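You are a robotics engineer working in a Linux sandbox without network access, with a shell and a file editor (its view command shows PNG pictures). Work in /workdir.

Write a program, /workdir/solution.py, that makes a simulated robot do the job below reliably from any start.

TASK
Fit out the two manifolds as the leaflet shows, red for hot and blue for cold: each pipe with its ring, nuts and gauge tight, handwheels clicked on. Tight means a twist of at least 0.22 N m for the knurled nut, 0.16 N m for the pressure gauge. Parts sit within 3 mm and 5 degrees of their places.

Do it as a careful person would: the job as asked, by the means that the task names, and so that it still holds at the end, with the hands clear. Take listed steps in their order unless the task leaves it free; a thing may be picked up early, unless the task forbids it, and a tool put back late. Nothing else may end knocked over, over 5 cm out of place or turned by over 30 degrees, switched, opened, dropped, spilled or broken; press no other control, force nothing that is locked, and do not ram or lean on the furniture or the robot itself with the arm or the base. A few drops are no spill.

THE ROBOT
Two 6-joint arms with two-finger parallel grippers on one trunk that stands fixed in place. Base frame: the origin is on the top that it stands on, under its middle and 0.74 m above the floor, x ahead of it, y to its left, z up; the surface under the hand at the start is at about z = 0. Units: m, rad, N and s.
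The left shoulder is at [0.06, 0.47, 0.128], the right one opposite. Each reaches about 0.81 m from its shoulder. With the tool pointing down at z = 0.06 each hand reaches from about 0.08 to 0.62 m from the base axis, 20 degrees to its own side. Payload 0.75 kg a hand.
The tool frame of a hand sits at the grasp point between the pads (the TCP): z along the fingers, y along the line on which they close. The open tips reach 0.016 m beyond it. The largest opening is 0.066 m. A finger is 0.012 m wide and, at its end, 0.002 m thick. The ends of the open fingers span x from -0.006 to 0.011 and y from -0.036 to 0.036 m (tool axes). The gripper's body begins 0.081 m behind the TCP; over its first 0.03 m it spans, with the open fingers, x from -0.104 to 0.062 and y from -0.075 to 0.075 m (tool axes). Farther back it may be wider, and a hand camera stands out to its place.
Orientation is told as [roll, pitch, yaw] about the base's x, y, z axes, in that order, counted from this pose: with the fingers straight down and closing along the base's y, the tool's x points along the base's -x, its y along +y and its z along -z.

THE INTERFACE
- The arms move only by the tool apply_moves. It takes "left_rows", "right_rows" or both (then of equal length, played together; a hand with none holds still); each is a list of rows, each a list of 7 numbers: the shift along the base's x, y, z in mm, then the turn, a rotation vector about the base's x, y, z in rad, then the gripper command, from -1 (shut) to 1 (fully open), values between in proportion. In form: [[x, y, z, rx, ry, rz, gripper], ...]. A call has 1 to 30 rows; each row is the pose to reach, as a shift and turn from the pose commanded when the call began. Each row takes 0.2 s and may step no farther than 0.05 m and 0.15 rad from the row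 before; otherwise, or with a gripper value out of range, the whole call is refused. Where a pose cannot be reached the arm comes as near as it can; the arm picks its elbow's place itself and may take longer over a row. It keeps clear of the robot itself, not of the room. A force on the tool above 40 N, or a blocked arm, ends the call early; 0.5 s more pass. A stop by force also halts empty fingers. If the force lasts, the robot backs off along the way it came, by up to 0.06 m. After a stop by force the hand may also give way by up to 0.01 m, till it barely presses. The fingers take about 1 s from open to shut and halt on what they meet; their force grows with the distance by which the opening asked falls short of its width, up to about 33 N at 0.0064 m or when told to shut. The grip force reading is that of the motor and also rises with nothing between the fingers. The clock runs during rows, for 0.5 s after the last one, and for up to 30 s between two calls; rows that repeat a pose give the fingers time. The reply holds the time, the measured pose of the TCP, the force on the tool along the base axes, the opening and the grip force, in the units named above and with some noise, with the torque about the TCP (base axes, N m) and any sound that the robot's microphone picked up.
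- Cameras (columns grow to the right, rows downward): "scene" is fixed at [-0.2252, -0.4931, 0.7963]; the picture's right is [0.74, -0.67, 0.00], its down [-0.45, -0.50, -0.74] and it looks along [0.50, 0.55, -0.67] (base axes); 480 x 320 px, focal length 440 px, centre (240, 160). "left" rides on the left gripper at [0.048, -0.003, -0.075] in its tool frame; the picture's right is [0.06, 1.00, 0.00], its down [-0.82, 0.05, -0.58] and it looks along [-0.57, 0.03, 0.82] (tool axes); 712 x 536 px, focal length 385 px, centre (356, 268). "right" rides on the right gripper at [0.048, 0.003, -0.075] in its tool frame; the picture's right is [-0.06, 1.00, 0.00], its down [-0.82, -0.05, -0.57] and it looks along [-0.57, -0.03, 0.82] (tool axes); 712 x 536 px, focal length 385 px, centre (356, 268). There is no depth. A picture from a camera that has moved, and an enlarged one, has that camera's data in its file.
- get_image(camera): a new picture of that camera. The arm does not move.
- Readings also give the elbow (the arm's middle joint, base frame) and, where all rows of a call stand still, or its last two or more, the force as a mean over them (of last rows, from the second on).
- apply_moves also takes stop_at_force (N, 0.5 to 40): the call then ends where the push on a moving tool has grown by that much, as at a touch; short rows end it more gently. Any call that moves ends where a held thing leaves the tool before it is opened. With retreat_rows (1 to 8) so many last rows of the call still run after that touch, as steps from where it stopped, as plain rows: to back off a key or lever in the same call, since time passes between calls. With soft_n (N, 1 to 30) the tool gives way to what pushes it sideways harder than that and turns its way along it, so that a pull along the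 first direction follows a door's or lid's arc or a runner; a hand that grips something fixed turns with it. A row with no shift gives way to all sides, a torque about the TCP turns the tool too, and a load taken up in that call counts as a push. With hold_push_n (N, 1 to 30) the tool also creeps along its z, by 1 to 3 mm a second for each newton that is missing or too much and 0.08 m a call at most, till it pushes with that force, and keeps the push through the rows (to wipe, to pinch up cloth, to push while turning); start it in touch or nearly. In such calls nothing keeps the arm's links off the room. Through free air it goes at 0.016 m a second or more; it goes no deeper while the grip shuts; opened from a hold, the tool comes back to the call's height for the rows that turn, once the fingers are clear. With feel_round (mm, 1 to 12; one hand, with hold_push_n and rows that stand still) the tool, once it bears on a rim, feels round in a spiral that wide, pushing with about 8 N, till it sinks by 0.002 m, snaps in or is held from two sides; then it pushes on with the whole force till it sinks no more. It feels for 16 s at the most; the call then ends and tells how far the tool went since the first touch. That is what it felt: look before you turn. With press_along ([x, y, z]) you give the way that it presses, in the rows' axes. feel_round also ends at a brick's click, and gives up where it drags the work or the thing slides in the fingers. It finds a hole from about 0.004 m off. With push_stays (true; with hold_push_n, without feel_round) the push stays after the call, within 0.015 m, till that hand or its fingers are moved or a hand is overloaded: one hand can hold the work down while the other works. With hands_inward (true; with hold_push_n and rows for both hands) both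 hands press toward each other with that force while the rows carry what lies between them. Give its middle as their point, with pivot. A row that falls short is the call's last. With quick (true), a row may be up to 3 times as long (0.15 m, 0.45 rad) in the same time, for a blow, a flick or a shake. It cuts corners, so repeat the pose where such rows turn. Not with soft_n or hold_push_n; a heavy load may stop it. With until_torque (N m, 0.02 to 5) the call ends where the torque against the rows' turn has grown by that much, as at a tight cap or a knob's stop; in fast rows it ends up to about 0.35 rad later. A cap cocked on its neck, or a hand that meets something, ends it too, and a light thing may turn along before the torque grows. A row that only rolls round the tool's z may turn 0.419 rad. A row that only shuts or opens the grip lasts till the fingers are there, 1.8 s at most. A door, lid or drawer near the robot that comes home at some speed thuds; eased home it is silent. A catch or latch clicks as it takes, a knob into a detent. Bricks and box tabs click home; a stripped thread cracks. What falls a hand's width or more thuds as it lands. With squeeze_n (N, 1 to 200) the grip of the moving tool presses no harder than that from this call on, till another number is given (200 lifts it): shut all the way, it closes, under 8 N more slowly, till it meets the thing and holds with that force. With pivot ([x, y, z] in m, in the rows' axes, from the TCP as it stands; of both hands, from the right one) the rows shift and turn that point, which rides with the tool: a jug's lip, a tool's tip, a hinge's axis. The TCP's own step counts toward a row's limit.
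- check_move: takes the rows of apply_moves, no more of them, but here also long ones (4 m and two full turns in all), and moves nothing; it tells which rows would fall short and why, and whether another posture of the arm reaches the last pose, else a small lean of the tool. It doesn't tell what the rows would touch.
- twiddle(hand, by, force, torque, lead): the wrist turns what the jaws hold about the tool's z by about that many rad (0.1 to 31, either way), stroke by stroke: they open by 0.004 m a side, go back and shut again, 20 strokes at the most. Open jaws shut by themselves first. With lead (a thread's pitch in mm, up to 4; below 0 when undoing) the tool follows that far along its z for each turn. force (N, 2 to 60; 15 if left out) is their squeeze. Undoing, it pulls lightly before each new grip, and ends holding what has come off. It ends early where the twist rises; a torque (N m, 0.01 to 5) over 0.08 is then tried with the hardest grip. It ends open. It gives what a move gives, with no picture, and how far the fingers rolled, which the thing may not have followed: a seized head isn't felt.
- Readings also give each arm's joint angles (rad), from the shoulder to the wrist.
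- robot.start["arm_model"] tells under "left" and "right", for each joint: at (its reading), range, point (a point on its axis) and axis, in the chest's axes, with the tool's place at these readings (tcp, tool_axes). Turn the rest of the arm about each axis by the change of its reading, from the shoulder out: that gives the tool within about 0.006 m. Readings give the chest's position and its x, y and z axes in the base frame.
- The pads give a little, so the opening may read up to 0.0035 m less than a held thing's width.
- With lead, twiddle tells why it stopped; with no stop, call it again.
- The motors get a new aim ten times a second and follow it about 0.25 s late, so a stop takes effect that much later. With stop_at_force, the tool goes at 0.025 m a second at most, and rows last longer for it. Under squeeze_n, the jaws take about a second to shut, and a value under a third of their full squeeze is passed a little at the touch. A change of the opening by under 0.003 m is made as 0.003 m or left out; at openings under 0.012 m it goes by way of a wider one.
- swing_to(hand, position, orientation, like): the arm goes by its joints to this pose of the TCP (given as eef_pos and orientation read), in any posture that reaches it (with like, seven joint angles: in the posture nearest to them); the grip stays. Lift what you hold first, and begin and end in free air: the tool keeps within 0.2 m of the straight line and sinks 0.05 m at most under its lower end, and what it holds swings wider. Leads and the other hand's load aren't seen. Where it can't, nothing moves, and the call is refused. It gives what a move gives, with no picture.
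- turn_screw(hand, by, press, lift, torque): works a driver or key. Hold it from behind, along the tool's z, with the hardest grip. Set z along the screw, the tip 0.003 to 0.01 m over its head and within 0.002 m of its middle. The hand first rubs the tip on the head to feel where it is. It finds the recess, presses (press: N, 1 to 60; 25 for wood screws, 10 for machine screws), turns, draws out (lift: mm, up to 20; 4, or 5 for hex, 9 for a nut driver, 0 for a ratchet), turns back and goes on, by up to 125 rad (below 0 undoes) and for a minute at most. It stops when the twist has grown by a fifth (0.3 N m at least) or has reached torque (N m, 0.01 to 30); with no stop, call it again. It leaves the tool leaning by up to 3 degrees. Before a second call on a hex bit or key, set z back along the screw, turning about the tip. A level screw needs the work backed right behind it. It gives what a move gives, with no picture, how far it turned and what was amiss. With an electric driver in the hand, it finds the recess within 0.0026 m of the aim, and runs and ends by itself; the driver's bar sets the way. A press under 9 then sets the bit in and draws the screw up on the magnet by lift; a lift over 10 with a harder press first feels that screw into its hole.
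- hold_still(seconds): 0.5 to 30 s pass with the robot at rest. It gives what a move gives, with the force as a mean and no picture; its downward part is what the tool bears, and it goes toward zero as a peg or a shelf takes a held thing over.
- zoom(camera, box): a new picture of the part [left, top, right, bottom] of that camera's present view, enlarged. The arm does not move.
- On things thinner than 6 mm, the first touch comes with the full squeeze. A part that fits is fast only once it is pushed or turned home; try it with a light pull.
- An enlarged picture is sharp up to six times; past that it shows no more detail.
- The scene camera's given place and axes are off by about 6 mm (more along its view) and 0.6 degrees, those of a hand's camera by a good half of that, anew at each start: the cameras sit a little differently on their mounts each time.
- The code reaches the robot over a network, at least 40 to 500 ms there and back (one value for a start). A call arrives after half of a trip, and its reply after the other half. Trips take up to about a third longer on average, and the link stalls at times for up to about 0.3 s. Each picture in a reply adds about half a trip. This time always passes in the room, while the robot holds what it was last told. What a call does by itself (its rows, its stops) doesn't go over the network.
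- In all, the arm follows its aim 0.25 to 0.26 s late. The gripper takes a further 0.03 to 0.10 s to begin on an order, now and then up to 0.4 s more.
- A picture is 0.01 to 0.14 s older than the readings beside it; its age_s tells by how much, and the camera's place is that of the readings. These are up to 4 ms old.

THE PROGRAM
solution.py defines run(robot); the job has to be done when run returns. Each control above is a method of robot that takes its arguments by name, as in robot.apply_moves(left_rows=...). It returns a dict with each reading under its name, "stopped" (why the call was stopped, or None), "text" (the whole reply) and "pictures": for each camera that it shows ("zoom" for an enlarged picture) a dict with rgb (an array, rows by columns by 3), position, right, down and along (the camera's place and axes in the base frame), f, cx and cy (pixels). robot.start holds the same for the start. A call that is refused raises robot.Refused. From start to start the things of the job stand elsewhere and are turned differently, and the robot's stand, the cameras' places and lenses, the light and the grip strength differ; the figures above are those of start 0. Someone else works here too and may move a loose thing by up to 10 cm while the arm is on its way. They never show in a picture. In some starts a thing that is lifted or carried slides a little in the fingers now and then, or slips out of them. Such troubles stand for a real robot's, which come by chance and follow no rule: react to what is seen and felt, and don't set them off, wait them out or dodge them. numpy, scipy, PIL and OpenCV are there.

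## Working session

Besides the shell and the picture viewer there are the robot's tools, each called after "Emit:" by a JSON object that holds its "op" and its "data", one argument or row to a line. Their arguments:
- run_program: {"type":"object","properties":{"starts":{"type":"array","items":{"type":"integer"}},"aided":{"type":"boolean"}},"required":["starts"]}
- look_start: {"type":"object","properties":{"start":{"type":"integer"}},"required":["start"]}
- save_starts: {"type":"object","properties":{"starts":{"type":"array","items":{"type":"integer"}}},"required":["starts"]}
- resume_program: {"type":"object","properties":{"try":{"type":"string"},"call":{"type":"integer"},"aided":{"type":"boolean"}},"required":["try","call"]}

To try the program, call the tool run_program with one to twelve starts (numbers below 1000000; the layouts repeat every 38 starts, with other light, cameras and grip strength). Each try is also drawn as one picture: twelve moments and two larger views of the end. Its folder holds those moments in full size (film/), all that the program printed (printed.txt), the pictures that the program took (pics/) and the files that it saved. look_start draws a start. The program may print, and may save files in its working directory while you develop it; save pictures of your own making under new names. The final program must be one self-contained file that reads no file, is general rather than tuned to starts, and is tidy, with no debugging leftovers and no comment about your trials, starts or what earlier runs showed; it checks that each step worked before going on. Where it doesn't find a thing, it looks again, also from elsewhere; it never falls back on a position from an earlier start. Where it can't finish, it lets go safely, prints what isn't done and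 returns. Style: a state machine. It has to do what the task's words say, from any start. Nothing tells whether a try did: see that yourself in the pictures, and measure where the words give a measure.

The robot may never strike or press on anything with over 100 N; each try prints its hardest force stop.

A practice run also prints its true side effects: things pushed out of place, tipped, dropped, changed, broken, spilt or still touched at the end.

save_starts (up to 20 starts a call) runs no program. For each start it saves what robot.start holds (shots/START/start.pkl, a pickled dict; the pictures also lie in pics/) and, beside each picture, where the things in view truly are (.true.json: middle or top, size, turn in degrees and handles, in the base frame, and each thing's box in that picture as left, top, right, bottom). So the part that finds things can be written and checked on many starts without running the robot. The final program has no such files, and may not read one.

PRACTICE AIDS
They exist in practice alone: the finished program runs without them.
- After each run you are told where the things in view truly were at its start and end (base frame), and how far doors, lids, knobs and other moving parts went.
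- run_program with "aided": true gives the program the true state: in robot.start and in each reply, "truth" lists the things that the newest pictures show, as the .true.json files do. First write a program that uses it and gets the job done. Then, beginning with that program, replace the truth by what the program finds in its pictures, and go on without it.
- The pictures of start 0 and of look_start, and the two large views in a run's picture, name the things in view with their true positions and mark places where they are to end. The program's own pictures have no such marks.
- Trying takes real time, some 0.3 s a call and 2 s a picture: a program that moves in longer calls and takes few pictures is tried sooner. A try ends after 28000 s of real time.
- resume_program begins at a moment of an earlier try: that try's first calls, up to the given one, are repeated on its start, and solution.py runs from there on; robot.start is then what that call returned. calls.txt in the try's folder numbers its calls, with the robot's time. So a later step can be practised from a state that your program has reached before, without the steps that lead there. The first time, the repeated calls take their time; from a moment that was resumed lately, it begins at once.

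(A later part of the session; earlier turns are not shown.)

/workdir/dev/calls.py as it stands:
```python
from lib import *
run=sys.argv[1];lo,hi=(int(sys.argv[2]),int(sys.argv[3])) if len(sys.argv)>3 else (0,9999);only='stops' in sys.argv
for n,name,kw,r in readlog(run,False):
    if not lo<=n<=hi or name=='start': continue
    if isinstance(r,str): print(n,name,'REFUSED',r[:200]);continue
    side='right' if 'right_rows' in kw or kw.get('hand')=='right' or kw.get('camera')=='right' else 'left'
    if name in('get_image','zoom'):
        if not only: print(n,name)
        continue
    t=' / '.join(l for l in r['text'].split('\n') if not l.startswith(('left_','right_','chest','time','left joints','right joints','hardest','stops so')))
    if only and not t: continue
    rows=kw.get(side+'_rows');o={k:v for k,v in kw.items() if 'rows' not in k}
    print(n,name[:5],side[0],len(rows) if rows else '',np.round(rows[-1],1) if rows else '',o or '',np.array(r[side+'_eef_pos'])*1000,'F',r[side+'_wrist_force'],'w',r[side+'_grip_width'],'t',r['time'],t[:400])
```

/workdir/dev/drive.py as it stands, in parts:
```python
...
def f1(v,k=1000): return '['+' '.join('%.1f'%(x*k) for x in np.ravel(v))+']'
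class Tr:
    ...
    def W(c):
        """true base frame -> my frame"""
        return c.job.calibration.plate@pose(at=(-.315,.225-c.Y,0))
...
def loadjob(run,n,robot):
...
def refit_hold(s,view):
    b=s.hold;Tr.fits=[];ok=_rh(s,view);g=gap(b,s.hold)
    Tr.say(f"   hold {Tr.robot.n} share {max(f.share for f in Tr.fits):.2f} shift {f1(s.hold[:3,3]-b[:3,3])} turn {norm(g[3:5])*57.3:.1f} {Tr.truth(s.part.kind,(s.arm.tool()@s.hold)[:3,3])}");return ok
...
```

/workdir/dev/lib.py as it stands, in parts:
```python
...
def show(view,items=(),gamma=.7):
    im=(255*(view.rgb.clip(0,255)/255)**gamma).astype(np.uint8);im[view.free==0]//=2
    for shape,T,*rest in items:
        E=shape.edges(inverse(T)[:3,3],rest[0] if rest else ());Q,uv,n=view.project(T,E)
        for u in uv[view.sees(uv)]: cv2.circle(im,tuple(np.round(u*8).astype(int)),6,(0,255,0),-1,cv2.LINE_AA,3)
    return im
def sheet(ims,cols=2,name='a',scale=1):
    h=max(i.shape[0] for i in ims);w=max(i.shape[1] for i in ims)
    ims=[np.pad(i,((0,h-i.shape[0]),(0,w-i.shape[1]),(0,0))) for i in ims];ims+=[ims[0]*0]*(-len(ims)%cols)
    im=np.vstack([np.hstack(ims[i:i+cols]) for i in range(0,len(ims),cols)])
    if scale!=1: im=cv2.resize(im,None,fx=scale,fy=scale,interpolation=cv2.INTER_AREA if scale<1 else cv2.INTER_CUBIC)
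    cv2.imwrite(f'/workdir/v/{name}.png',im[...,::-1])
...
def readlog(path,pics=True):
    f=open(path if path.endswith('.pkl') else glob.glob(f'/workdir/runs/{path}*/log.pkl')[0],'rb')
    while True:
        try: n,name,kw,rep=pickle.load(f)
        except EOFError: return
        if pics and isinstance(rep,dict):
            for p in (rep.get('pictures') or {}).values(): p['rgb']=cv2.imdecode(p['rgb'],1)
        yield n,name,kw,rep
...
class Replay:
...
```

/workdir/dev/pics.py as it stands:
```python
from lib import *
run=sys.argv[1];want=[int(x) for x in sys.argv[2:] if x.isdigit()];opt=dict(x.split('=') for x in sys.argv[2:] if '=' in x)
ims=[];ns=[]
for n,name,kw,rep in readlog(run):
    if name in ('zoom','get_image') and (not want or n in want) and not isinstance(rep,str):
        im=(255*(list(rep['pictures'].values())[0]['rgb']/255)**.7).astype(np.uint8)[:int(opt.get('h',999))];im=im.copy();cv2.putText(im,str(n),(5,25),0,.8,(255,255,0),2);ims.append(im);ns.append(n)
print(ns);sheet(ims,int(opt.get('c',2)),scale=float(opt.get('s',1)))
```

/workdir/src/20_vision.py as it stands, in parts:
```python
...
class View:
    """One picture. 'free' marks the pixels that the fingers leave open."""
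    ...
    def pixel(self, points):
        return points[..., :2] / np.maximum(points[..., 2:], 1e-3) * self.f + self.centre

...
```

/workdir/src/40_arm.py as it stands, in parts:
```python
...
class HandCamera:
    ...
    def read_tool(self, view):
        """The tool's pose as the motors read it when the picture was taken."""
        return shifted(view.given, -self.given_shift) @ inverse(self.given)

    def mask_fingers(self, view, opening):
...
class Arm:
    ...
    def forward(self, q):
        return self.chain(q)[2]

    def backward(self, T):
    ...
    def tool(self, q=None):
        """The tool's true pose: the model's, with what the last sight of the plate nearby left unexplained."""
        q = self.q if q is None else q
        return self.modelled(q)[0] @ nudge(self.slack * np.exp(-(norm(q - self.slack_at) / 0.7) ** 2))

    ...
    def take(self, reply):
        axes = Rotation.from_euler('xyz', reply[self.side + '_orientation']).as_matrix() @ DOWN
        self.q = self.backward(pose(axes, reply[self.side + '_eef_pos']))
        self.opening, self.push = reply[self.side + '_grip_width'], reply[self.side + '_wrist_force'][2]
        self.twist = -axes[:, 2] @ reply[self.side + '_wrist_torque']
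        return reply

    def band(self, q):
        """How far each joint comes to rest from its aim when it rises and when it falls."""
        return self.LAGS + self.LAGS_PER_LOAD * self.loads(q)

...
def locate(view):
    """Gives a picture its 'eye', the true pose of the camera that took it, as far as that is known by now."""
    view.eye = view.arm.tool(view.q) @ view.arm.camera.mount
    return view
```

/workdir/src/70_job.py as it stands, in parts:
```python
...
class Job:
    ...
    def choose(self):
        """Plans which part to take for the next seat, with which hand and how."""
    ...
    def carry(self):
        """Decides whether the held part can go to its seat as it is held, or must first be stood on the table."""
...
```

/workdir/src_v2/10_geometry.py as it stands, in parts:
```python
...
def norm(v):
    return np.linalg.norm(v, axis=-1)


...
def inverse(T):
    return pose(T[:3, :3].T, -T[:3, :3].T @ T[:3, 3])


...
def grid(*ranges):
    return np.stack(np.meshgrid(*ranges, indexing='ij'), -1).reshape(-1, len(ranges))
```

```bash
cd /workdir/dev; python calls.py 028_start34 258 275 | cut -c1-200;python calls.py 028_start34 512 538 | cut -c1-200; python pics.py 028_start36 326 330 c=2 h=420 s=.8
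```

```text
258 apply l 22 [-202.2 -275.2  -36.3   -0.2   -0.1   -0.3    0.4]  [ 166.5 -118.    72.8] F [-2.8, 19.7, -3.9] w 0.0474 t 482.1 
259 get_image
260 apply l 6 [  3.1  -2.1 -53.1   0.    0.   -0.    0.4]  [ 167.2 -122.2   31.2] F [1.0, -6.2, 5.0] w 0.0474 t 484.4 
261 apply l 3 [-1.8 -3.1  5.5 -0.  -0.  -0.   0.4]  [ 166.7 -122.4   31.3] F [-2.6, 17.7, 0.5] w 0.0474 t 485.8 
262 apply l 3 [ 0.1  0.   0.   0.  -0.  -0.   0.4]  [ 167.  -123.6   32.7] F [-0.6, 4.5, 3.9] w 0.0474 t 487.1 
263 apply l 3 [ 0.3  0.1 -0.  -0.   0.   0.   0.4]  [ 167.2 -124.3   32.1] F [-2.2, 13.1, 2.3] w 0.0474 t 488.4 
264 apply l 3 [ 0.1  0.   0.   0.  -0.   0.   0.4]  [ 166.7 -122.6   29.7] F [-4.9, 27.8, -1.8] w 0.0474 t 489.7 
265 apply l 1 [ 1.5 -1.5 19.5 -0.  -0.   0.   0.4]  [ 167.5 -123.4   29.9] F [5.0, -26.6, -1.2] w 0.0474 t 490.7 
266 apply l 6 [ 0.7  0.6 52.9 -0.  -0.   0.   0.4]  [ 168.9 -124.4   88.9] F [1.2, -0.3, -2.1] w 0.0474 t 492.6 
267 apply l 11 [ -0.7   7.3 -32.5   0.1   0.   -0.5   0.4]  [ 167.6 -116.6   65.5] F [-5.9, 25.4, -4.2] w 0.0474 t 496.5 
268 get_image
269 apply l 5 [ -4.8  -3.7 -53.9   0.    0.   -0.    0.4]  [ 165.8 -121.8   21.7] F [2.6, -8.6, 5.9] w 0.0474 t 498.6 
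270 apply l 2 [ 0.7 -2.7 16.6 -0.  -0.  -0.   0.4]  [ 165.  -120.7   20. ] F [0.2, 0.9, -3.6] w 0.0474 t 499.8 
271 apply l 2 [  2.3   0.5 -11.1   0.    0.    0.    0.4]  [ 165.5 -121.6   20.7] F [-3.2, 16.6, 0.4] w 0.0474 t 501.0 
272 apply l 2 [-0.7 -0.2  0.4 -0.   0.   0.   0.4]  [ 165.6 -121.8   20.9] F [-4.8, 20.4, -0.5] w 0.0474 t 502.1 
273 apply l 2 [ 0.5 -2.1 14.3 -0.  -0.   0.   0.4]  [ 165.5 -122.7   22.2] F [1.5, -8.7, -1.5] w 0.0474 t 503.2 
274 apply l 1 [ 0.7  0.3 -2.9  0.  -0.   0.   0.4]  [ 166.  -123.9   22.6] F [4.9, -22.9, 0.8] w 0.0474 t 504.2 
275 apply l 1 [ 0.  0.  0.  0.  0.  0. -1.] {'squeeze_n': 200} [ 166.  -123.9   22.6] F [2.3, -16.0, 0.7] w 0.0321 t 505.5 
512 apply l 23 [ 103.4 -254.7  -28.9   -0.2   -0.     0.6    0.7]  [375.9 -36.   70. ] F [9.4, -14.9, 5.0] w 0.057 t 933.8 
513 get_image
514 apply l 5 [  4.3   0.1 -53.2   0.    0.    0.    0.7]  [378.9 -37.1  26.3] F [-3.2, 3.3, 3.7] w 0.057 t 936.5 
515 apply l 2 [ 1.3 -2.4  5.4 -0.  -0.  -0.   0.7]  [379.2 -37.4  25.8] F [-6.8, 9.2, 1.5] w 0.057 t 937.6 
516 apply l 2 [-0.9  2.  -3.   0.   0.   0.   0.7]  [379.1 -37.4  24.8] F [5.8, -10.4, 4.8] w 0.057 t 938.7 
517 apply l 2 [ 1.1 -1.8  2.9 -0.  -0.   0.   0.7]  [379.1 -37.4  25.3] F [-5.7, 8.8, 0.6] w 0.057 t 939.9 
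518 apply l 2 [ 0.  -0.   0.1 -0.  -0.  -0.   0.7]  [379.4 -37.7  25.3] F [-8.3, 12.8, 0.9] w 0.057 t 941.0 
519 apply l 1 [ 0.5 -2.7 13.8 -0.  -0.   0.   0.7]  [380.7 -37.8  27.7] F [-6.2, 8.7, -4.2] w 0.057 t 941.9 
520 apply l 1 [ 0.  0.  0.  0.  0.  0. -1.] {'squeeze_n': 200} [380.8 -39.   28.3] F [-6.7, 10.9, 1.0] w 0.0423 t 943.8 
521 apply l 25 [-16.7 329.6  94.7  -0.    0.    0.   -1. ]  [365.8 287.9 140.3] F [3.7, -0.8, 3.5] w 0.0423 t 949.7 
522 get_image
523 apply l 2 [-0.7 -0.4  2.3 -0.  -0.  -0.  -1. ]  [365.  285.1 137.1] F [13.3, -7.3, 2.0] w 0.0423 t 951.3 
524 apply l 3 [  0.1  -0.2 -19.6   0.    0.   -0.   -1. ]  [365.1 285.6 128.2] F [2.5, -1.2, 6.8] w 0.0423 t 952.6 
525 apply l 2 [-0.9  1.4 -1.3  0.   0.   0.  -1. ]  [365.  286.5 126.5] F [0.7, -0.8, 2.7] w 0.0423 t 953.8 
526 apply l 2 [-0.2 -0.9  0.2 -0.   0.  -0.  -1. ]  [363.9 286.1 126. ] F [0.5, -1.3, 5.6] w 0.0423 t 954.9 
527 apply l 2 [ 1.6  0.6 -0.1  0.  -0.   0.  -1. ]  [365.2 286.7 125.5] F [-0.9, 0.7, 4.1] w 0.0423 t 956.0 
528 apply l 2 [-1.8 -0.3 -0.1 -0.   0.  -0.  -1. ]  [363.8 285.8 125.3] F [-2.0, -0.7, 2.9] w 0.0423 t 957.1 
529 apply l 4 [ 1.5 -0.2 -6.8 -0.  -0.  -0.  -1. ]  [366.1 285.2 121.8] F [2.2, -1.1, 11.9] w 0.0423 t 958.7 
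530 apply l 2 [ 2.7 -2.6 25.  -0.  -0.   0.  -1. ]  [364.9 285.5 128.9] F [0.4, 0.4, -9.6] w 0.0423 t 959.8 
531 apply l 5 [ -2.9   2.1 -25.7   0.    0.    0.   -1. ]  [364.9 285.1 121.8] F [-3.4, 0.7, 9.6] w 0.0423 t 961.5 
532 apply l 2 [ 2.8  0.  20.3 -0.  -0.   0.  -1. ]  [364.5 286.6 124.6] F [-2.3, 0.1, -9.3] w 0.0423 t 962.8 
533 apply l 4 [ -3.7   0.9 -20.3   0.    0.   -0.   -1. ]  [365.5 285.6 121. ] F [2.2, -1.5, 13.3] w 0.0423 t 964.3 
534 apply l 2 [ 3.9 -4.8 13.3 -0.  -0.  -0.  -1. ]  [365.7 284.2 126.8] F [-11.2, 6.8, -4.5] w 0.042 t 965.4 
535 apply l 5 [ -2.7   2.7 -14.1   0.    0.    0.   -1. ]  [366.1 283.6 121.1] F [-0.2, -2.0, 12.7] w 0.042 t 967.1 
536 apply l 2 [ 4.4  1.4 20.2 -0.  -0.   0.  -1. ]  [366.7 287.  125. ] F [-2.1, -0.2, -7.0] w 0.042 t 968.3 
537 apply l 4 [ -4.5  -0.4 -20.1   0.    0.   -0.   -1. ]  [367.  285.9 120.8] F [5.7, -0.6, 13.7] w 0.0423 t 969.8 
538 apply l 2 [ 1.  -2.7 25.4 -0.  -0.   0.  -1. ]  [363.3 284.6 127.9] F [-0.7, 1.8, -10.0] w 0.042 t 971.0 
[326, 330]
```

View /workdir/v/a.png

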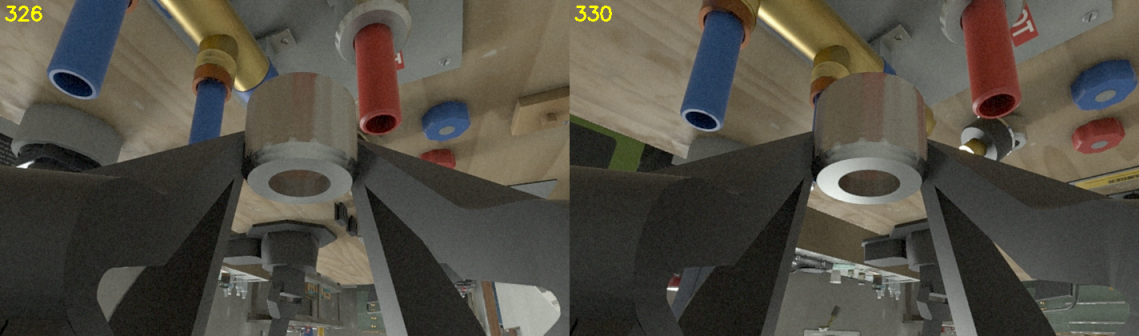

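```bash
cd /workdir/dev; cat > replay.py <<'E'
"""replay.py RUN lo hi : re-runs the saved job against the log (same src needed) and prints joint-level follow data"""
from drive import *
run=sys.argv[1];lo,hi=int(sys.argv[2]),int(sys.argv[3])
n0=max(n for n in (int(os.path.basename(p)[:4]) for p in glob.glob(f'/workdir/runs/{run}/states/*.pkl')) if n<=lo)
r=Replay(run,n0);r.truth=None;Tr.robot=r;job,state=loadjob(run,n0,r)
_f=Arm.follow
def follow(s,path,**k):
    q0=s.q.copy();a0=s.aim.copy();r_=_f(s,path,**k);r.last=r_
    if r.n>=lo: print(r.n,''.join(x[0] for x in k if k[x]),'want',f1(path[-1]-q0),'daim',f1(s.aim-a0),'q-goal',f1(s.q-path[-1]),'q-aim',f1(s.q-s.aim),'band',f1(s.band(s.q)[:,1]),'mm',f1((s.forward(s.q)-s.forward(path[-1]))[:3,3]))
    if r.n>=hi: sys.exit()
    return r_
Arm.follow=follow
job.run(getattr(job,state))
E
python replay.py 028_start34 257 275;python replay.py 028_start34 511 520; python replay.py 028_start36 306 324
```

```text
258 r want [-605.0 517.1 -756.1 26.2 52.3 -324.5] daim [-608.6 518.2 -746.1 30.5 43.2 -339.4] q-goal [-1.0 -18.1 14.4 9.2 -15.2 -17.9] q-aim [2.2 2.4 11.0 6.8 -3.7 -3.8] band [6.8 52.2] mm [1.3 -0.8 6.6]
260 t want [2.1 66.6 44.4 -7.2 -91.5 16.1] daim [6.1 66.5 49.5 -4.6 -96.6 15.6] q-goal [-1.0 -25.1 17.2 8.7 -13.1 -8.9] q-aim [-3.8 -18.1 14.4 11.7 -7.9 -12.7] band [6.9 52.5] mm [1.2 -0.7 9.9]
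261 t want [1.0 25.1 -17.2 -8.7 13.1 8.9] daim [-3.7 0.0 -17.5 -0.4 7.6 0.0] q-goal [-1.1 -22.9 12.3 6.3 -8.7 -8.2] q-aim [-0.2 -15.9 27.0 9.7 -11.1 -12.0] band [7.0 52.6] mm [0.7 -0.9 10.0]
262 t want [1.1 22.9 -12.3 -6.3 8.7 8.2] daim [-0.1 0.0 0.0 0.8 0.0 0.0] q-goal [-0.5 -23.8 10.0 5.0 -11.8 -7.1] q-aim [0.5 -16.8 24.7 7.5 -14.2 -10.9] band [7.0 52.6] mm [1.0 -2.1 11.4]
263 t want [0.5 23.8 -10.0 -5.0 11.8 7.1] daim [0.6 0.0 0.0 -0.2 0.0 -0.0] q-goal [-0.4 -20.4 5.7 5.1 -11.9 -7.0] q-aim [-0.0 -13.4 20.4 7.8 -14.3 -10.8] band [7.0 52.6] mm [1.2 -2.8 10.8]
264 t want [0.4 20.4 -5.7 -5.1 11.9 7.0] daim [0.1 0.0 0.0 0.0 0.0 0.0] q-goal [-1.0 -17.5 6.9 5.9 -5.8 -8.0] q-aim [-0.7 -10.4 21.6 8.6 -8.2 -11.8] band [7.0 52.6] mm [0.7 -1.1 8.4]
266 r want [-0.0 -24.3 -107.1 -1.2 131.4 4.0] daim [0.6 -48.8 -111.5 1.6 129.8 2.8] q-goal [-0.1 -21.2 -1.0 7.0 -1.1 -7.9] q-aim [-0.2 32.9 9.6 6.0 -3.1 -11.7] band [6.9 52.4] mm [1.5 -1.1 13.2]
267 r want [38.4 32.3 9.6 -126.1 22.7 596.1] daim [41.4 44.5 19.6 -123.9 12.7 587.6] q-goal [3.4 -3.2 9.3 -0.9 -7.8 -1.5] q-aim [0.1 17.5 8.9 2.8 -1.0 -4.7] band [7.0 52.6] mm [1.8 0.5 -0.9]
269 t want [-5.1 50.4 52.0 -0.4 -101.0 9.9] daim [-10.2 63.8 56.9 1.0 -102.8 5.5] q-goal [2.3 -0.6 0.7 0.5 -2.4 -3.6] q-aim [5.0 6.5 -2.1 1.3 2.6 -6.8] band [7.1 52.9] mm [1.5 -0.1 0.2]
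270 t want [-2.3 0.6 -0.7 -0.5 2.4 3.6] daim [0.3 -23.5 -8.1 0.1 7.0 0.6] q-goal [1.2 -1.5 7.6 0.9 -4.3 -1.3] q-aim [3.6 29.2 12.9 1.7 -6.2 -5.1] band [7.1 52.9] mm [0.7 1.0 -1.5]
271 t want [-1.2 1.5 -7.6 -0.9 4.3 1.3] daim [3.7 23.5 -9.4 0.4 0.6 0.0] q-goal [1.0 -2.4 7.4 2.9 -8.5 -2.0] q-aim [-0.3 4.7 22.1 3.2 -11.1 -5.8] band [7.1 52.9] mm [1.2 0.1 -0.8]
272 t want [-1.0 2.4 -7.4 -2.9 8.5 2.0] daim [-0.2 -0.6 0.0 -3.3 0.0 -0.5] q-goal [1.1 -1.3 4.6 2.9 -6.8 -2.1] q-aim [-0.0 6.4 19.3 6.6 -9.4 -5.4] band [7.1 52.9] mm [1.3 -0.1 -0.6]
273 t want [-1.1 1.3 -4.6 -2.9 6.8 2.1] daim [0.1 -23.6 0.0 0.0 0.0 -0.0] q-goal [1.1 -0.3 -1.2 1.5 -4.5 -1.1] q-aim [-0.1 31.0 13.5 5.2 -7.1 -4.4] band [7.1 53.0] mm [1.2 -1.0 0.7]
276 r want [697.9 -795.6 801.1 -106.8 104.5 713.4] daim [701.8 -779.1 806.2 -112.5 92.9 711.0] q-goal [1.8 3.8 -5.1 -4.6 -3.4 -5.8] q-aim [-1.5 16.3 -2.6 0.9 1.6 -8.0] band [1.5 38.2] mm [1.6 -1.4 0.2]
512 r want [-140.6 832.0 -1196.3 -1.6 171.0 -725.2] daim [-146.1 827.2 -1192.2 -1.3 167.2 -727.9] q-goal [-4.5 -4.7 -1.8 5.8 -7.4 -12.7] q-aim [-1.7 15.7 -0.2 9.3 -2.2 -16.0] band [6.8 52.2] mm [-0.2 -2.6 3.6]
514 t want [6.3 53.0 57.2 -6.0 -95.2 15.8] daim [6.0 63.0 57.5 -0.1 -102.6 1.6] q-goal [-2.4 -7.0 2.0 8.4 -3.9 -16.3] q-aim [-5.3 -0.1 -0.8 11.7 1.3 -20.1] band [6.9 52.5] mm [0.6 -0.8 3.7]
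515 t want [2.4 7.0 -2.0 -8.4 3.9 16.3] daim [-0.2 0.0 -17.0 -0.4 7.6 -0.0] q-goal [-1.6 -5.4 0.7 6.2 -5.2 -14.6] q-aim [-4.2 1.5 14.9 9.7 -7.6 -18.4] band [6.9 52.5] mm [0.9 -1.1 3.2]
516 t want [1.6 5.4 -0.7 -6.2 5.2 14.6] daim [0.6 -0.0 8.9 -0.0 0.0 -0.0] q-goal [-1.7 -4.8 2.9 6.2 -8.1 -14.8] q-aim [-4.9 2.2 8.1 9.8 -10.4 -18.6] band [6.9 52.5] mm [0.8 -1.1 2.2]
517 t want [1.7 4.8 -2.9 -6.2 8.1 14.8] daim [0.0 0.0 -8.7 -0.0 -0.0 -0.0] q-goal [-1.7 -5.2 2.1 6.2 -6.8 -14.8] q-aim [-4.9 1.7 16.0 9.8 -9.2 -18.6] band [6.9 52.5] mm [0.8 -1.1 2.7]
518 t want [1.7 5.2 -2.1 -6.2 6.8 14.8] daim [0.0 -0.0 -0.2 0.0 0.0 0.0] q-goal [-1.6 -3.1 -2.1 6.2 -4.8 -14.6] q-aim [-4.8 3.9 12.1 9.7 -7.2 -18.4] band [6.9 52.5] mm [1.1 -1.4 2.7]
521 r want [537.0 -945.5 1121.3 -134.8 -140.3 592.2] daim [539.3 -927.2 1120.4 -133.9 -145.7 564.9] q-goal [-0.9 -7.9 -5.0 4.6 -4.6 -21.0] q-aim [-4.1 1.5 -3.3 9.1 0.5 -9.9] band [-0.6 32.7] mm [2.2 -0.5 4.4]
307 r want [62.3 252.3 -267.5 52.2 -365.3 -1047.6] daim [65.3 257.3 -265.8 77.9 -371.7 -1052.7] q-goal [-4.7 -3.9 -9.3 27.1 7.1 -23.7] q-aim [-7.3 16.9 -7.6 1.4 13.2 -20.2] band [7.0 52.8] mm [2.1 0.4 5.8]
309 t want [9.3 72.0 26.7 -28.9 -94.0 25.4] daim [4.8 85.3 13.9 -28.9 -81.5 8.6] q-goal [-6.9 -7.8 -4.2 -0.8 14.8 -21.8] q-aim [-9.6 -0.6 -6.8 2.4 20.9 -25.6] band [7.2 53.3] mm [-4.0 -2.2 5.5]
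310 t want [6.9 7.8 4.2 0.8 -14.8 21.8] daim [0.5 0.0 0.2 2.3 0.0 0.0] q-goal [-6.7 -9.1 -1.6 0.5 11.5 -22.5] q-aim [-9.9 -1.9 -4.4 1.3 17.6 -26.3] band [7.2 53.3] mm [-3.7 -2.1 5.6]
311 t want [6.7 9.1 1.6 -0.5 -11.5 22.5] daim [0.0 0.0 0.0 1.3 0.0 0.0] q-goal [-6.5 -9.3 1.8 3.6 3.4 -22.5] q-aim [-9.7 -2.1 -1.0 3.1 9.5 -26.3] band [7.2 53.3] mm [-2.8 -2.3 5.1]
312 t want [6.5 9.3 -1.8 -3.6 -3.4 22.5] daim [0.0 0.0 -17.5 -3.6 0.0 -0.0] q-goal [-6.4 -7.8 -6.9 1.3 -0.4 -27.6] q-aim [-9.6 -0.5 7.8 4.5 5.7 -31.4] band [7.2 53.3] mm [-1.4 -4.5 7.6]
313 t want [6.4 7.8 6.9 -1.3 0.4 27.6] daim [0.0 0.0 17.5 -0.0 3.3 0.0] q-goal [-6.6 -7.6 1.4 3.7 0.3 -27.3] q-aim [-9.8 -0.3 -1.4 6.8 3.0 -31.1] band [7.2 53.3] mm [-2.5 -2.7 4.4]
315 r want [0.0 -31.5 -93.7 -3.4 125.0 6.7] daim [-5.9 -42.1 -110.0 -4.4 127.0 -16.7] q-goal [-6.4 -9.0 -20.4 3.2 11.3 -23.7] q-aim [-6.5 30.6 4.0 6.3 9.8 -27.5] band [7.2 53.2] mm [-1.2 -4.1 12.6]
316 r want [181.5 -41.7 205.1 -567.9 -94.6 1230.9] daim [178.1 -41.7 215.0 -569.3 -90.2 1188.2] q-goal [-5.1 -17.6 14.0 -2.5 2.0 -23.9] q-aim [-8.2 12.9 8.2 5.2 7.3 -8.7] band [6.7 51.9] mm [-4.5 -0.9 6.0]
318 t want [-15.1 104.9 -35.7 -16.9 -69.5 44.8] daim [-26.5 114.1 -49.9 -11.2 -63.1 34.6] q-goal [-7.0 -7.4 5.7 0.1 -7.8 -5.4] q-aim [-4.8 -0.3 20.4 5.8 -2.5 -9.2] band [7.0 52.8] mm [-2.5 -3.2 3.1]
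319 t want [7.0 7.4 -5.7 -0.1 7.8 5.4] daim [5.5 0.0 0.0 2.5 7.6 -0.0] q-goal [-6.2 -4.5 1.7 1.2 -6.0 -5.7] q-aim [-9.4 2.6 16.4 4.5 -8.2 -9.5] band [7.1 52.8] mm [-1.8 -3.0 2.5]
320 t want [6.2 4.5 -1.7 -1.2 6.0 5.7] daim [0.0 -0.0 0.0 1.2 -0.0 0.0] q-goal [-5.6 -3.1 1.1 2.6 -0.2 -5.4] q-aim [-8.8 4.0 15.8 4.7 -2.4 -9.2] band [7.1 52.8] mm [-2.4 -2.1 1.4]
321 t want [5.6 3.1 -1.1 -2.6 0.2 5.4] daim [0.0 -0.8 9.8 -3.7 -4.0 0.0] q-goal [-5.3 0.3 -0.6 1.5 6.4 -6.3] q-aim [-8.5 8.1 4.3 7.3 8.2 -10.1] band [7.1 52.8] mm [-3.5 -1.6 -0.4]
322 t want [5.3 -0.3 0.6 -1.5 -6.4 6.3] daim [0.0 -21.8 -1.6 -0.6 -3.6 0.0] q-goal [-5.5 1.1 -8.4 7.5 6.2 -12.7] q-aim [-8.7 30.7 -1.9 14.0 11.5 -16.5] band [7.1 52.9] mm [-1.7 -2.2 1.5]
325 r want [59.1 -605.0 532.8 -79.5 375.3 482.9] daim [58.5 -591.0 533.4 -79.4 373.2 476.3] q-goal [-6.5 -0.0 -3.4 3.6 1.1 -10.9] q-aim [-9.6 14.8 -0.6 9.9 5.1 -9.9] band [3.0 42.3] mm [-1.8 -1.7 0.7]
```

```bash
cd /workdir/dev; python calls.py 028_start34 200 260 stops | cut -c1-600; python calls.py 028_start34 320 345 | cut -c1-220; grep -A3 TIGHTEN ../runs/028_start34/trace.txt | cut -c1-200 | head -30
```

```text
237 apply l 29 [ 0.   0.   0.  -0.   0.  -2.3 -1. ] {'until_torque': 0.12} [362.6 160.1  98.5] F [-3.9, 4.5, -0.6] w 0.0318 t 455.4 stopped in row 8 (left hand): the torque grew by the amount asked; the commanded pose is now the measured one
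320 apply l 14 [ 0.   0.   0.  -0.   0.  -0.9  0.3]  [361.  224.6 101. ] F [-4.7, 2.7, -2.3] w 0.0444 t 583.5 
321 apply l 2 [-1.8  0.9  2.3 -0.  -0.  -0.   0.3]  [362.3 224.5  98.7] F [13.0, -9.8, 0.1] w 0.0444 t 584.6 
322 apply l 2 [ 0.   0.3 -0.3  0.   0.  -0.   0.3]  [362.4 225.   98.6] F [12.1, -9.5, -0.5] w 0.0444 t 585.7 
323 apply l 2 [ 0.1  0.1  0.1 -0.   0.   0.   0.3]  [362.1 224.8  98.7] F [8.1, -7.1, -1.5] w 0.0444 t 586.8 
324 apply l 2 [-0.1 -0.1  0.   0.  -0.   0.   0.3]  [362.1 225.3  98.9] F [9.0, -5.6, -2.0] w 0.0444 t 588.0 
325 apply l 1 [ 2.4 -0.5 -3.2  0.   0.   0.   0.3]  [362.1 225.3  99.1] F [-2.1, 2.5, -3.1] w 0.0444 t 588.9 
326 apply l 1 [ 0.  0.  0.  0.  0.  0. -1.] {'squeeze_n': 14} [361.7 225.1 100.1] F [-4.2, 3.0, 0.4] w 0.0327 t 590.4 
327 apply l 29 [ 0.   0.   0.  -0.   0.  -2.3 -1. ] {'until_torque': 0.12} [362.1 224.7  99.6] F [-0.9, 0.2, 0.4] w 0.0327 t 597.7 
328 apply l 29 [ 0.   0.   0.  -0.   0.  -2.3 -1. ] {'until_torque': 0.12} [362.2 223.7  99.7] F [-1.5, 1.2, -0.4] w 0.0318 t 601.8 stopped in row 13 (left hand): the torque grew by the amount asked; the commanded pose i
329 apply l 1 [ 1.8 -1.6  9.4 -0.  -0.   0.  -1. ]  [362.2 223.7  99.6] F [-1.9, 1.4, -11.7] w 0.0318 t 602.7 
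330 apply l 1 [0.  0.  0.  0.  0.  0.  0.3]  [362.2 223.7  99.7] F [-1.6, 1.3, -1.5] w 0.0447 t 604.2 
331 apply l 5 [-1.3  1.1 -3.4  0.   0.   0.   0.3]  [363.6 223.   99.3] F [12.5, -8.6, 0.2] w 0.0447 t 606.0 
332 apply l 5 [-1.   1.2 -0.   0.   0.  -0.   0.3]  [362.7 223.7  99.4] F [5.6, -4.7, -3.7] w 0.0447 t 607.7 
333 apply l 5 [ 1.2  0.2  0.5 -0.  -0.  -0.   0.3]  [362.4 224.   99.2] F [2.2, -2.6, -4.6] w 0.0447 t 609.4 
334 apply l 1 [ 0.   0.   0.  -0.   0.  -0.   0.3]  [362.5 224.   99.4] F [1.9, -2.4, -5.1] w 0.0447 t 610.3 
335 apply l 2 [ 2.2 -6.7 -3.8  0.   0.  -0.   0.3]  [364.1 220.  104. ] F [-11.2, 10.0, -2.7] w 0.0447 t 611.5 
336 apply l 2 [-3.1  3.8 -4.8  0.   0.  -0.   0.3]  [364.1 220.1 103. ] F [-1.6, 1.9, 2.9] w 0.0447 t 612.6 
337 apply l 2 [ 0.5  0.7 -0.   0.  -0.   0.   0.3]  [363.5 220.4 102. ] F [4.9, -4.9, 5.1] w 0.0447 t 613.7 
338 apply l 2 [ 1.4 -2.4  2.7 -0.  -0.   0.   0.3]  [362.7 221.  102.1] F [-10.2, 8.1, -2.1] w 0.0447 t 614.8 
339 apply l 1 [ 0.6 -0.5 11.3 -0.  -0.   0.   0.3]  [362.9 220.8 102.1] F [-0.6, 1.4, -6.5] w 0.0447 t 615.8 
340 apply l 1 [ 0.  0.  0.  0.  0.  0. -1.] {'squeeze_n': 200} [363.5 221.3 102.3] F [-0.3, 1.1, -5.2] w 0.0315 t 617.4 
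341 apply l 1 [ 0.  0.  0. -0. -0. -0. -1.]  [363.5 221.3 102.4] F [-2.1, 1.5, -3.4] w 0.0315 t 618.3 
342 apply l 1 [ 0.  0.  0. -0. -0. -0. -1.]  [363.5 221.3 102.4] F [-1.4, 1.4, -3.8] w 0.0315 t 619.2 
343 apply l 1 [ 0.  0.  0. -0. -0. -0. -1.]  [363.4 221.2 102.4] F [-1.7, 2.4, -3.9] w 0.0315 t 620.2 
344 apply l 1 [ 0.7  0.2  0.3 -0.  -0.   0.  -1. ]  [363.4 221.2 102.4] F [-2.6, 0.8, -3.6] w 0.0315 t 621.1 
345 apply l 1 [0.  0.  0.  0.  0.  0.  0.4]  [363.4 221.2 102.5] F [-0.8, 1.4, -0.4] w 0.0474 t 622.6 
238 t456 TIGHTEN l 
 0.25 0.28 0.25 0.32 0.37 0.30 0.38 0.41 0.43257 t476 DONE l 
257 t476 CHOOSE l nut on the hot manifold
   left [159.9 -128.7 12.5] tilt 0.20 q [-1.4 0.9 0.8 0.0 1.2 -0.1] crowd 0.1
--
329 t603 TIGHTEN l 
 0.39 0.42 0.47345 t623 DONE l 
345 t623 CHOOSE l nut on the cold manifold
   left [467.3 140.5 12.5] tilt 0.40 q [-0.5 0.6 1.4 -0.4 1.1 1.5] crowd 0.5
--
405 t738 TIGHTEN l 
 0.37 0.41 0.49418 t752 DONE l 
418 t752 CHOOSE l nut on the cold manifold
   right [499.6 -191.5 12.5] tilt 0.20 q [0.6 0.6 1.4 -0.2 1.0 1.0] crowd 0.2
--
494 t907 TIGHTEN l 
 0.29 0.32 0.39 0.39 0.41511 t928 DONE l 
511 t928 CHOOSE l red handwheel on the hot manifold
   left [375.5 -45.4 9.5] tilt 0.20 q [-1.0 0.9 0.9 -0.0 1.2 0.0] crowd 0.1
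```

```bash
cd /workdir/dev; grep -h -A12 "CHOOSE.*handwheel" ../runs/022_start*/trace.txt | grep "examine\|hold\|foot" ; cat > holdpic.py <<'E'
"""holdpic.py RUN n.. : held part overlay"""
from drive import *
run=sys.argv[1];want=[int(x) for x in sys.argv[2:]];ims=[]
for w in want:
    n0=max(n for n in (int(os.path.basename(p)[:4]) for p in glob.glob(f'/workdir/runs/{run}/states/*carry.pkl')) if n<=w)
    class R: n=0
    Tr.robot=R;job,state=loadjob(run,n0,R);a=job.arm
    for n,name,kw,rep in readlog(run):
        if name=='apply_moves' and n<w: a.take(rep)
        if n==w:
            v=View(rep['pictures'][a.side],a.camera.balance);a.camera.mask_fingers(v,a.opening);job.goal=a.tool();Tr.fits=[];_b=job.hold
            job.refit_hold(v);print(f1(job.hold[:3,3]),f1(job.hold[:3,2],1))
            ims+=[cv2.resize(im[:330,190:520],None,fx=1.7,fy=1.7,interpolation=cv2.INTER_CUBIC) for im in (show(v),show(v,[(job.part.kind.shape,inverse(a.camera.mount)@job.hold)]))];break
sheet(ims,2)
E
python holdpic.py 028_start34 522
```

```text
   examine 576 red handwheel s 0.79 moved [0.5 -3.1 1.4] T-me [0.8 2.8 -0.9] tilt 0
   miss [0.7 4.0 -0.8] w 0.0428 hold [3.0 -0.0 12.7]
   hold 582 share 0.70 shift [-0.4 0.0 -1.9] turn 1.2 T-me [-0.2 -0.3 -1.1] tilt 1
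   foot [0.0 0.1 1.1] F 11.2
   examine 607 blue handwheel s 0.85 moved [-0.1 -2.2 0.0] T-me [0.9 1.6 0.5] tilt 0
   miss [1.5 -2.8 3.2] w 0.0409 hold [2.1 0.0 8.8]
   hold 613 share 0.78 shift [0.0 -0.0 0.1] turn 1.2 T-me [0.3 0.1 -0.3] tilt 1
   foot [-0.4 -0.5 0.7] F 14.7
   examine 590 red handwheel s 0.87 moved [-0.2 -0.5 1.6] T-me [1.1 0.7 -1.1] tilt 0
   miss [-1.8 -1.6 -3.4] w 0.0421 hold [5.1 0.0 15.4]
   hold 596 share 0.70 shift [1.5 0.0 -1.2] turn 7.9 T-me [-0.3 1.1 -0.9] tilt 4
   hold 598 share 0.72 shift [-0.2 0.1 0.2] turn 0.5 T-me [0.8 -0.6 -1.1] tilt 3
   examine 619 blue handwheel s 0.86 moved [-1.0 -0.5 0.2] T-me [0.7 1.3 0.3] tilt 0
   miss [-1.7 -0.2 -5.4] w 0.0423 hold [5.3 0.0 17.3]
   hold 625 share 0.70 shift [-0.2 -0.0 -0.4] turn 3.3 T-me [0.3 -0.0 0.1] tilt 1
   foot [0.0 -0.6 0.3] F 14.2
[10.1 -0.2 15.1] [-0.3 0.0 -1.0]
```

View /workdir/v/a.png

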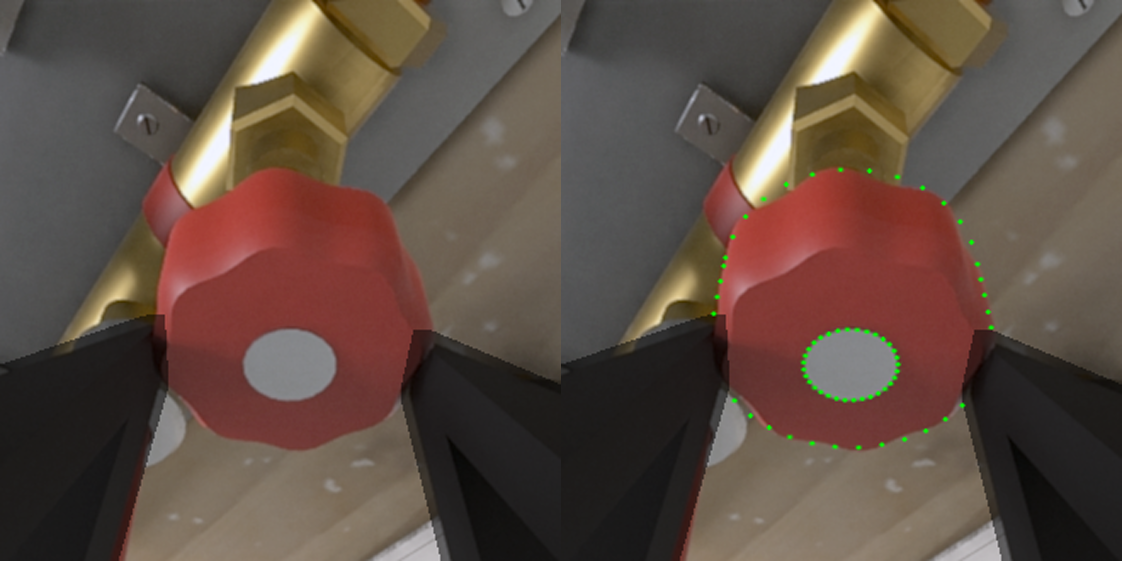

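```bash
cd /workdir/dev; cat > wheel.py <<'E'
from drive import *
ims=[]
for run,w in (('028_start34',513),('022_start0',576),('022_start0',607),('022_start2',590),('022_start2',619)):
    n0=max(n for n in (int(os.path.basename(p)[:4]) for p in glob.glob(f'/workdir/runs/{run}/states/*choose.pkl')) if n<=w)
    class R: n=0
    Tr.robot=R;job,state=loadjob(run,n0,R)
    for n,name,kw,rep in readlog(run):
        if n==w:
            a=job.arms[kw['camera']=='right']
            v=View(rep['pictures'][a.side],a.camera.balance);v.arm=a;v.q=a.backward(a.camera.read_tool(v));locate(v)
            ts=[t for t in rep['truth'] if 'handwheel' in t['name']];t=min(ts,key=lambda t:norm(carry(Tr.W(),t['centre'])-a.tool(v.q)[:3,3]));print({k:t[k] for k in t if k!='box'})
            c=carry(Tr.W(),t['centre']);g=grid(np.arange(-30,30,.2)*MM,np.arange(-30,30,.2)*MM,[.0095])+c
            px=v.pixel(carry(inverse(v.eye),g)).reshape(300,300,2).astype(np.float32);im=cv2.remap((255*(v.rgb.clip(0,255)/255)**.6).astype(np.uint8),px,None,cv2.INTER_CUBIC)
            # centre on the cap
            sat=abs(im[...,0].astype(int)-im[...,2]);m=(sat<25).astype(np.uint8);_,lab,st,mid=cv2.connectedComponentsWithStats(m);k=lab[150,150];print(np.sqrt(st[k,4]/np.pi)*.2,mid[k]*.2-30)
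            pol=cv2.warpPolar(im,(150,360),tuple(mid[k]),150,cv2.INTER_CUBIC)[:,75:135];pol=cv2.resize(pol,(180,600))
            for r in (19,20,21,22,23): pol[::6,int((r*5-75)*3+1)]=(0,255,0)
            ims.append(pol);break
sheet(ims,5)
E
python wheel.py
```

```text
{'name': 'valve handwheel', 'centre': [0.376, -0.042, 0.01], 'size': [0.044, 0.044, 0.019], 'yaw': -115.0, 'tilt': 0, 'foot_top_z': [0.0, 0.019]}
6.941137109492836 [ 0.01 -0.22]
{'name': 'valve handwheel', 'centre': [0.143, 0.104, 0.01], 'size': [0.044, 0.044, 0.019], 'yaw': 97.0, 'tilt': 0, 'foot_top_z': [0.0, 0.019]}
6.908961610265414 [-3.32 -0.77]
{'name': 'valve handwheel', 'centre': [0.451, 0.021, 0.01], 'size': [0.044, 0.044, 0.019], 'yaw': -101.0, 'tilt': 0, 'foot_top_z': [0.0, 0.019]}
6.906196735235625 [-1.29 -0.89]
{'name': 'valve handwheel', 'centre': [0.113, -0.008, 0.01], 'size': [0.044, 0.044, 0.019], 'yaw': -122.0, 'tilt': 0, 'foot_top_z': [0.0, 0.019]}
7.01049544802486 [-0.53 -0.82]
{'name': 'valve handwheel', 'centre': [0.437, 0.158, 0.01], 'size': [0.044, 0.044, 0.019], 'yaw': -161.0, 'tilt': 0, 'foot_top_z': [0.0, 0.019]}
6.995950835992179 [-1.24 -0.7 ]
```

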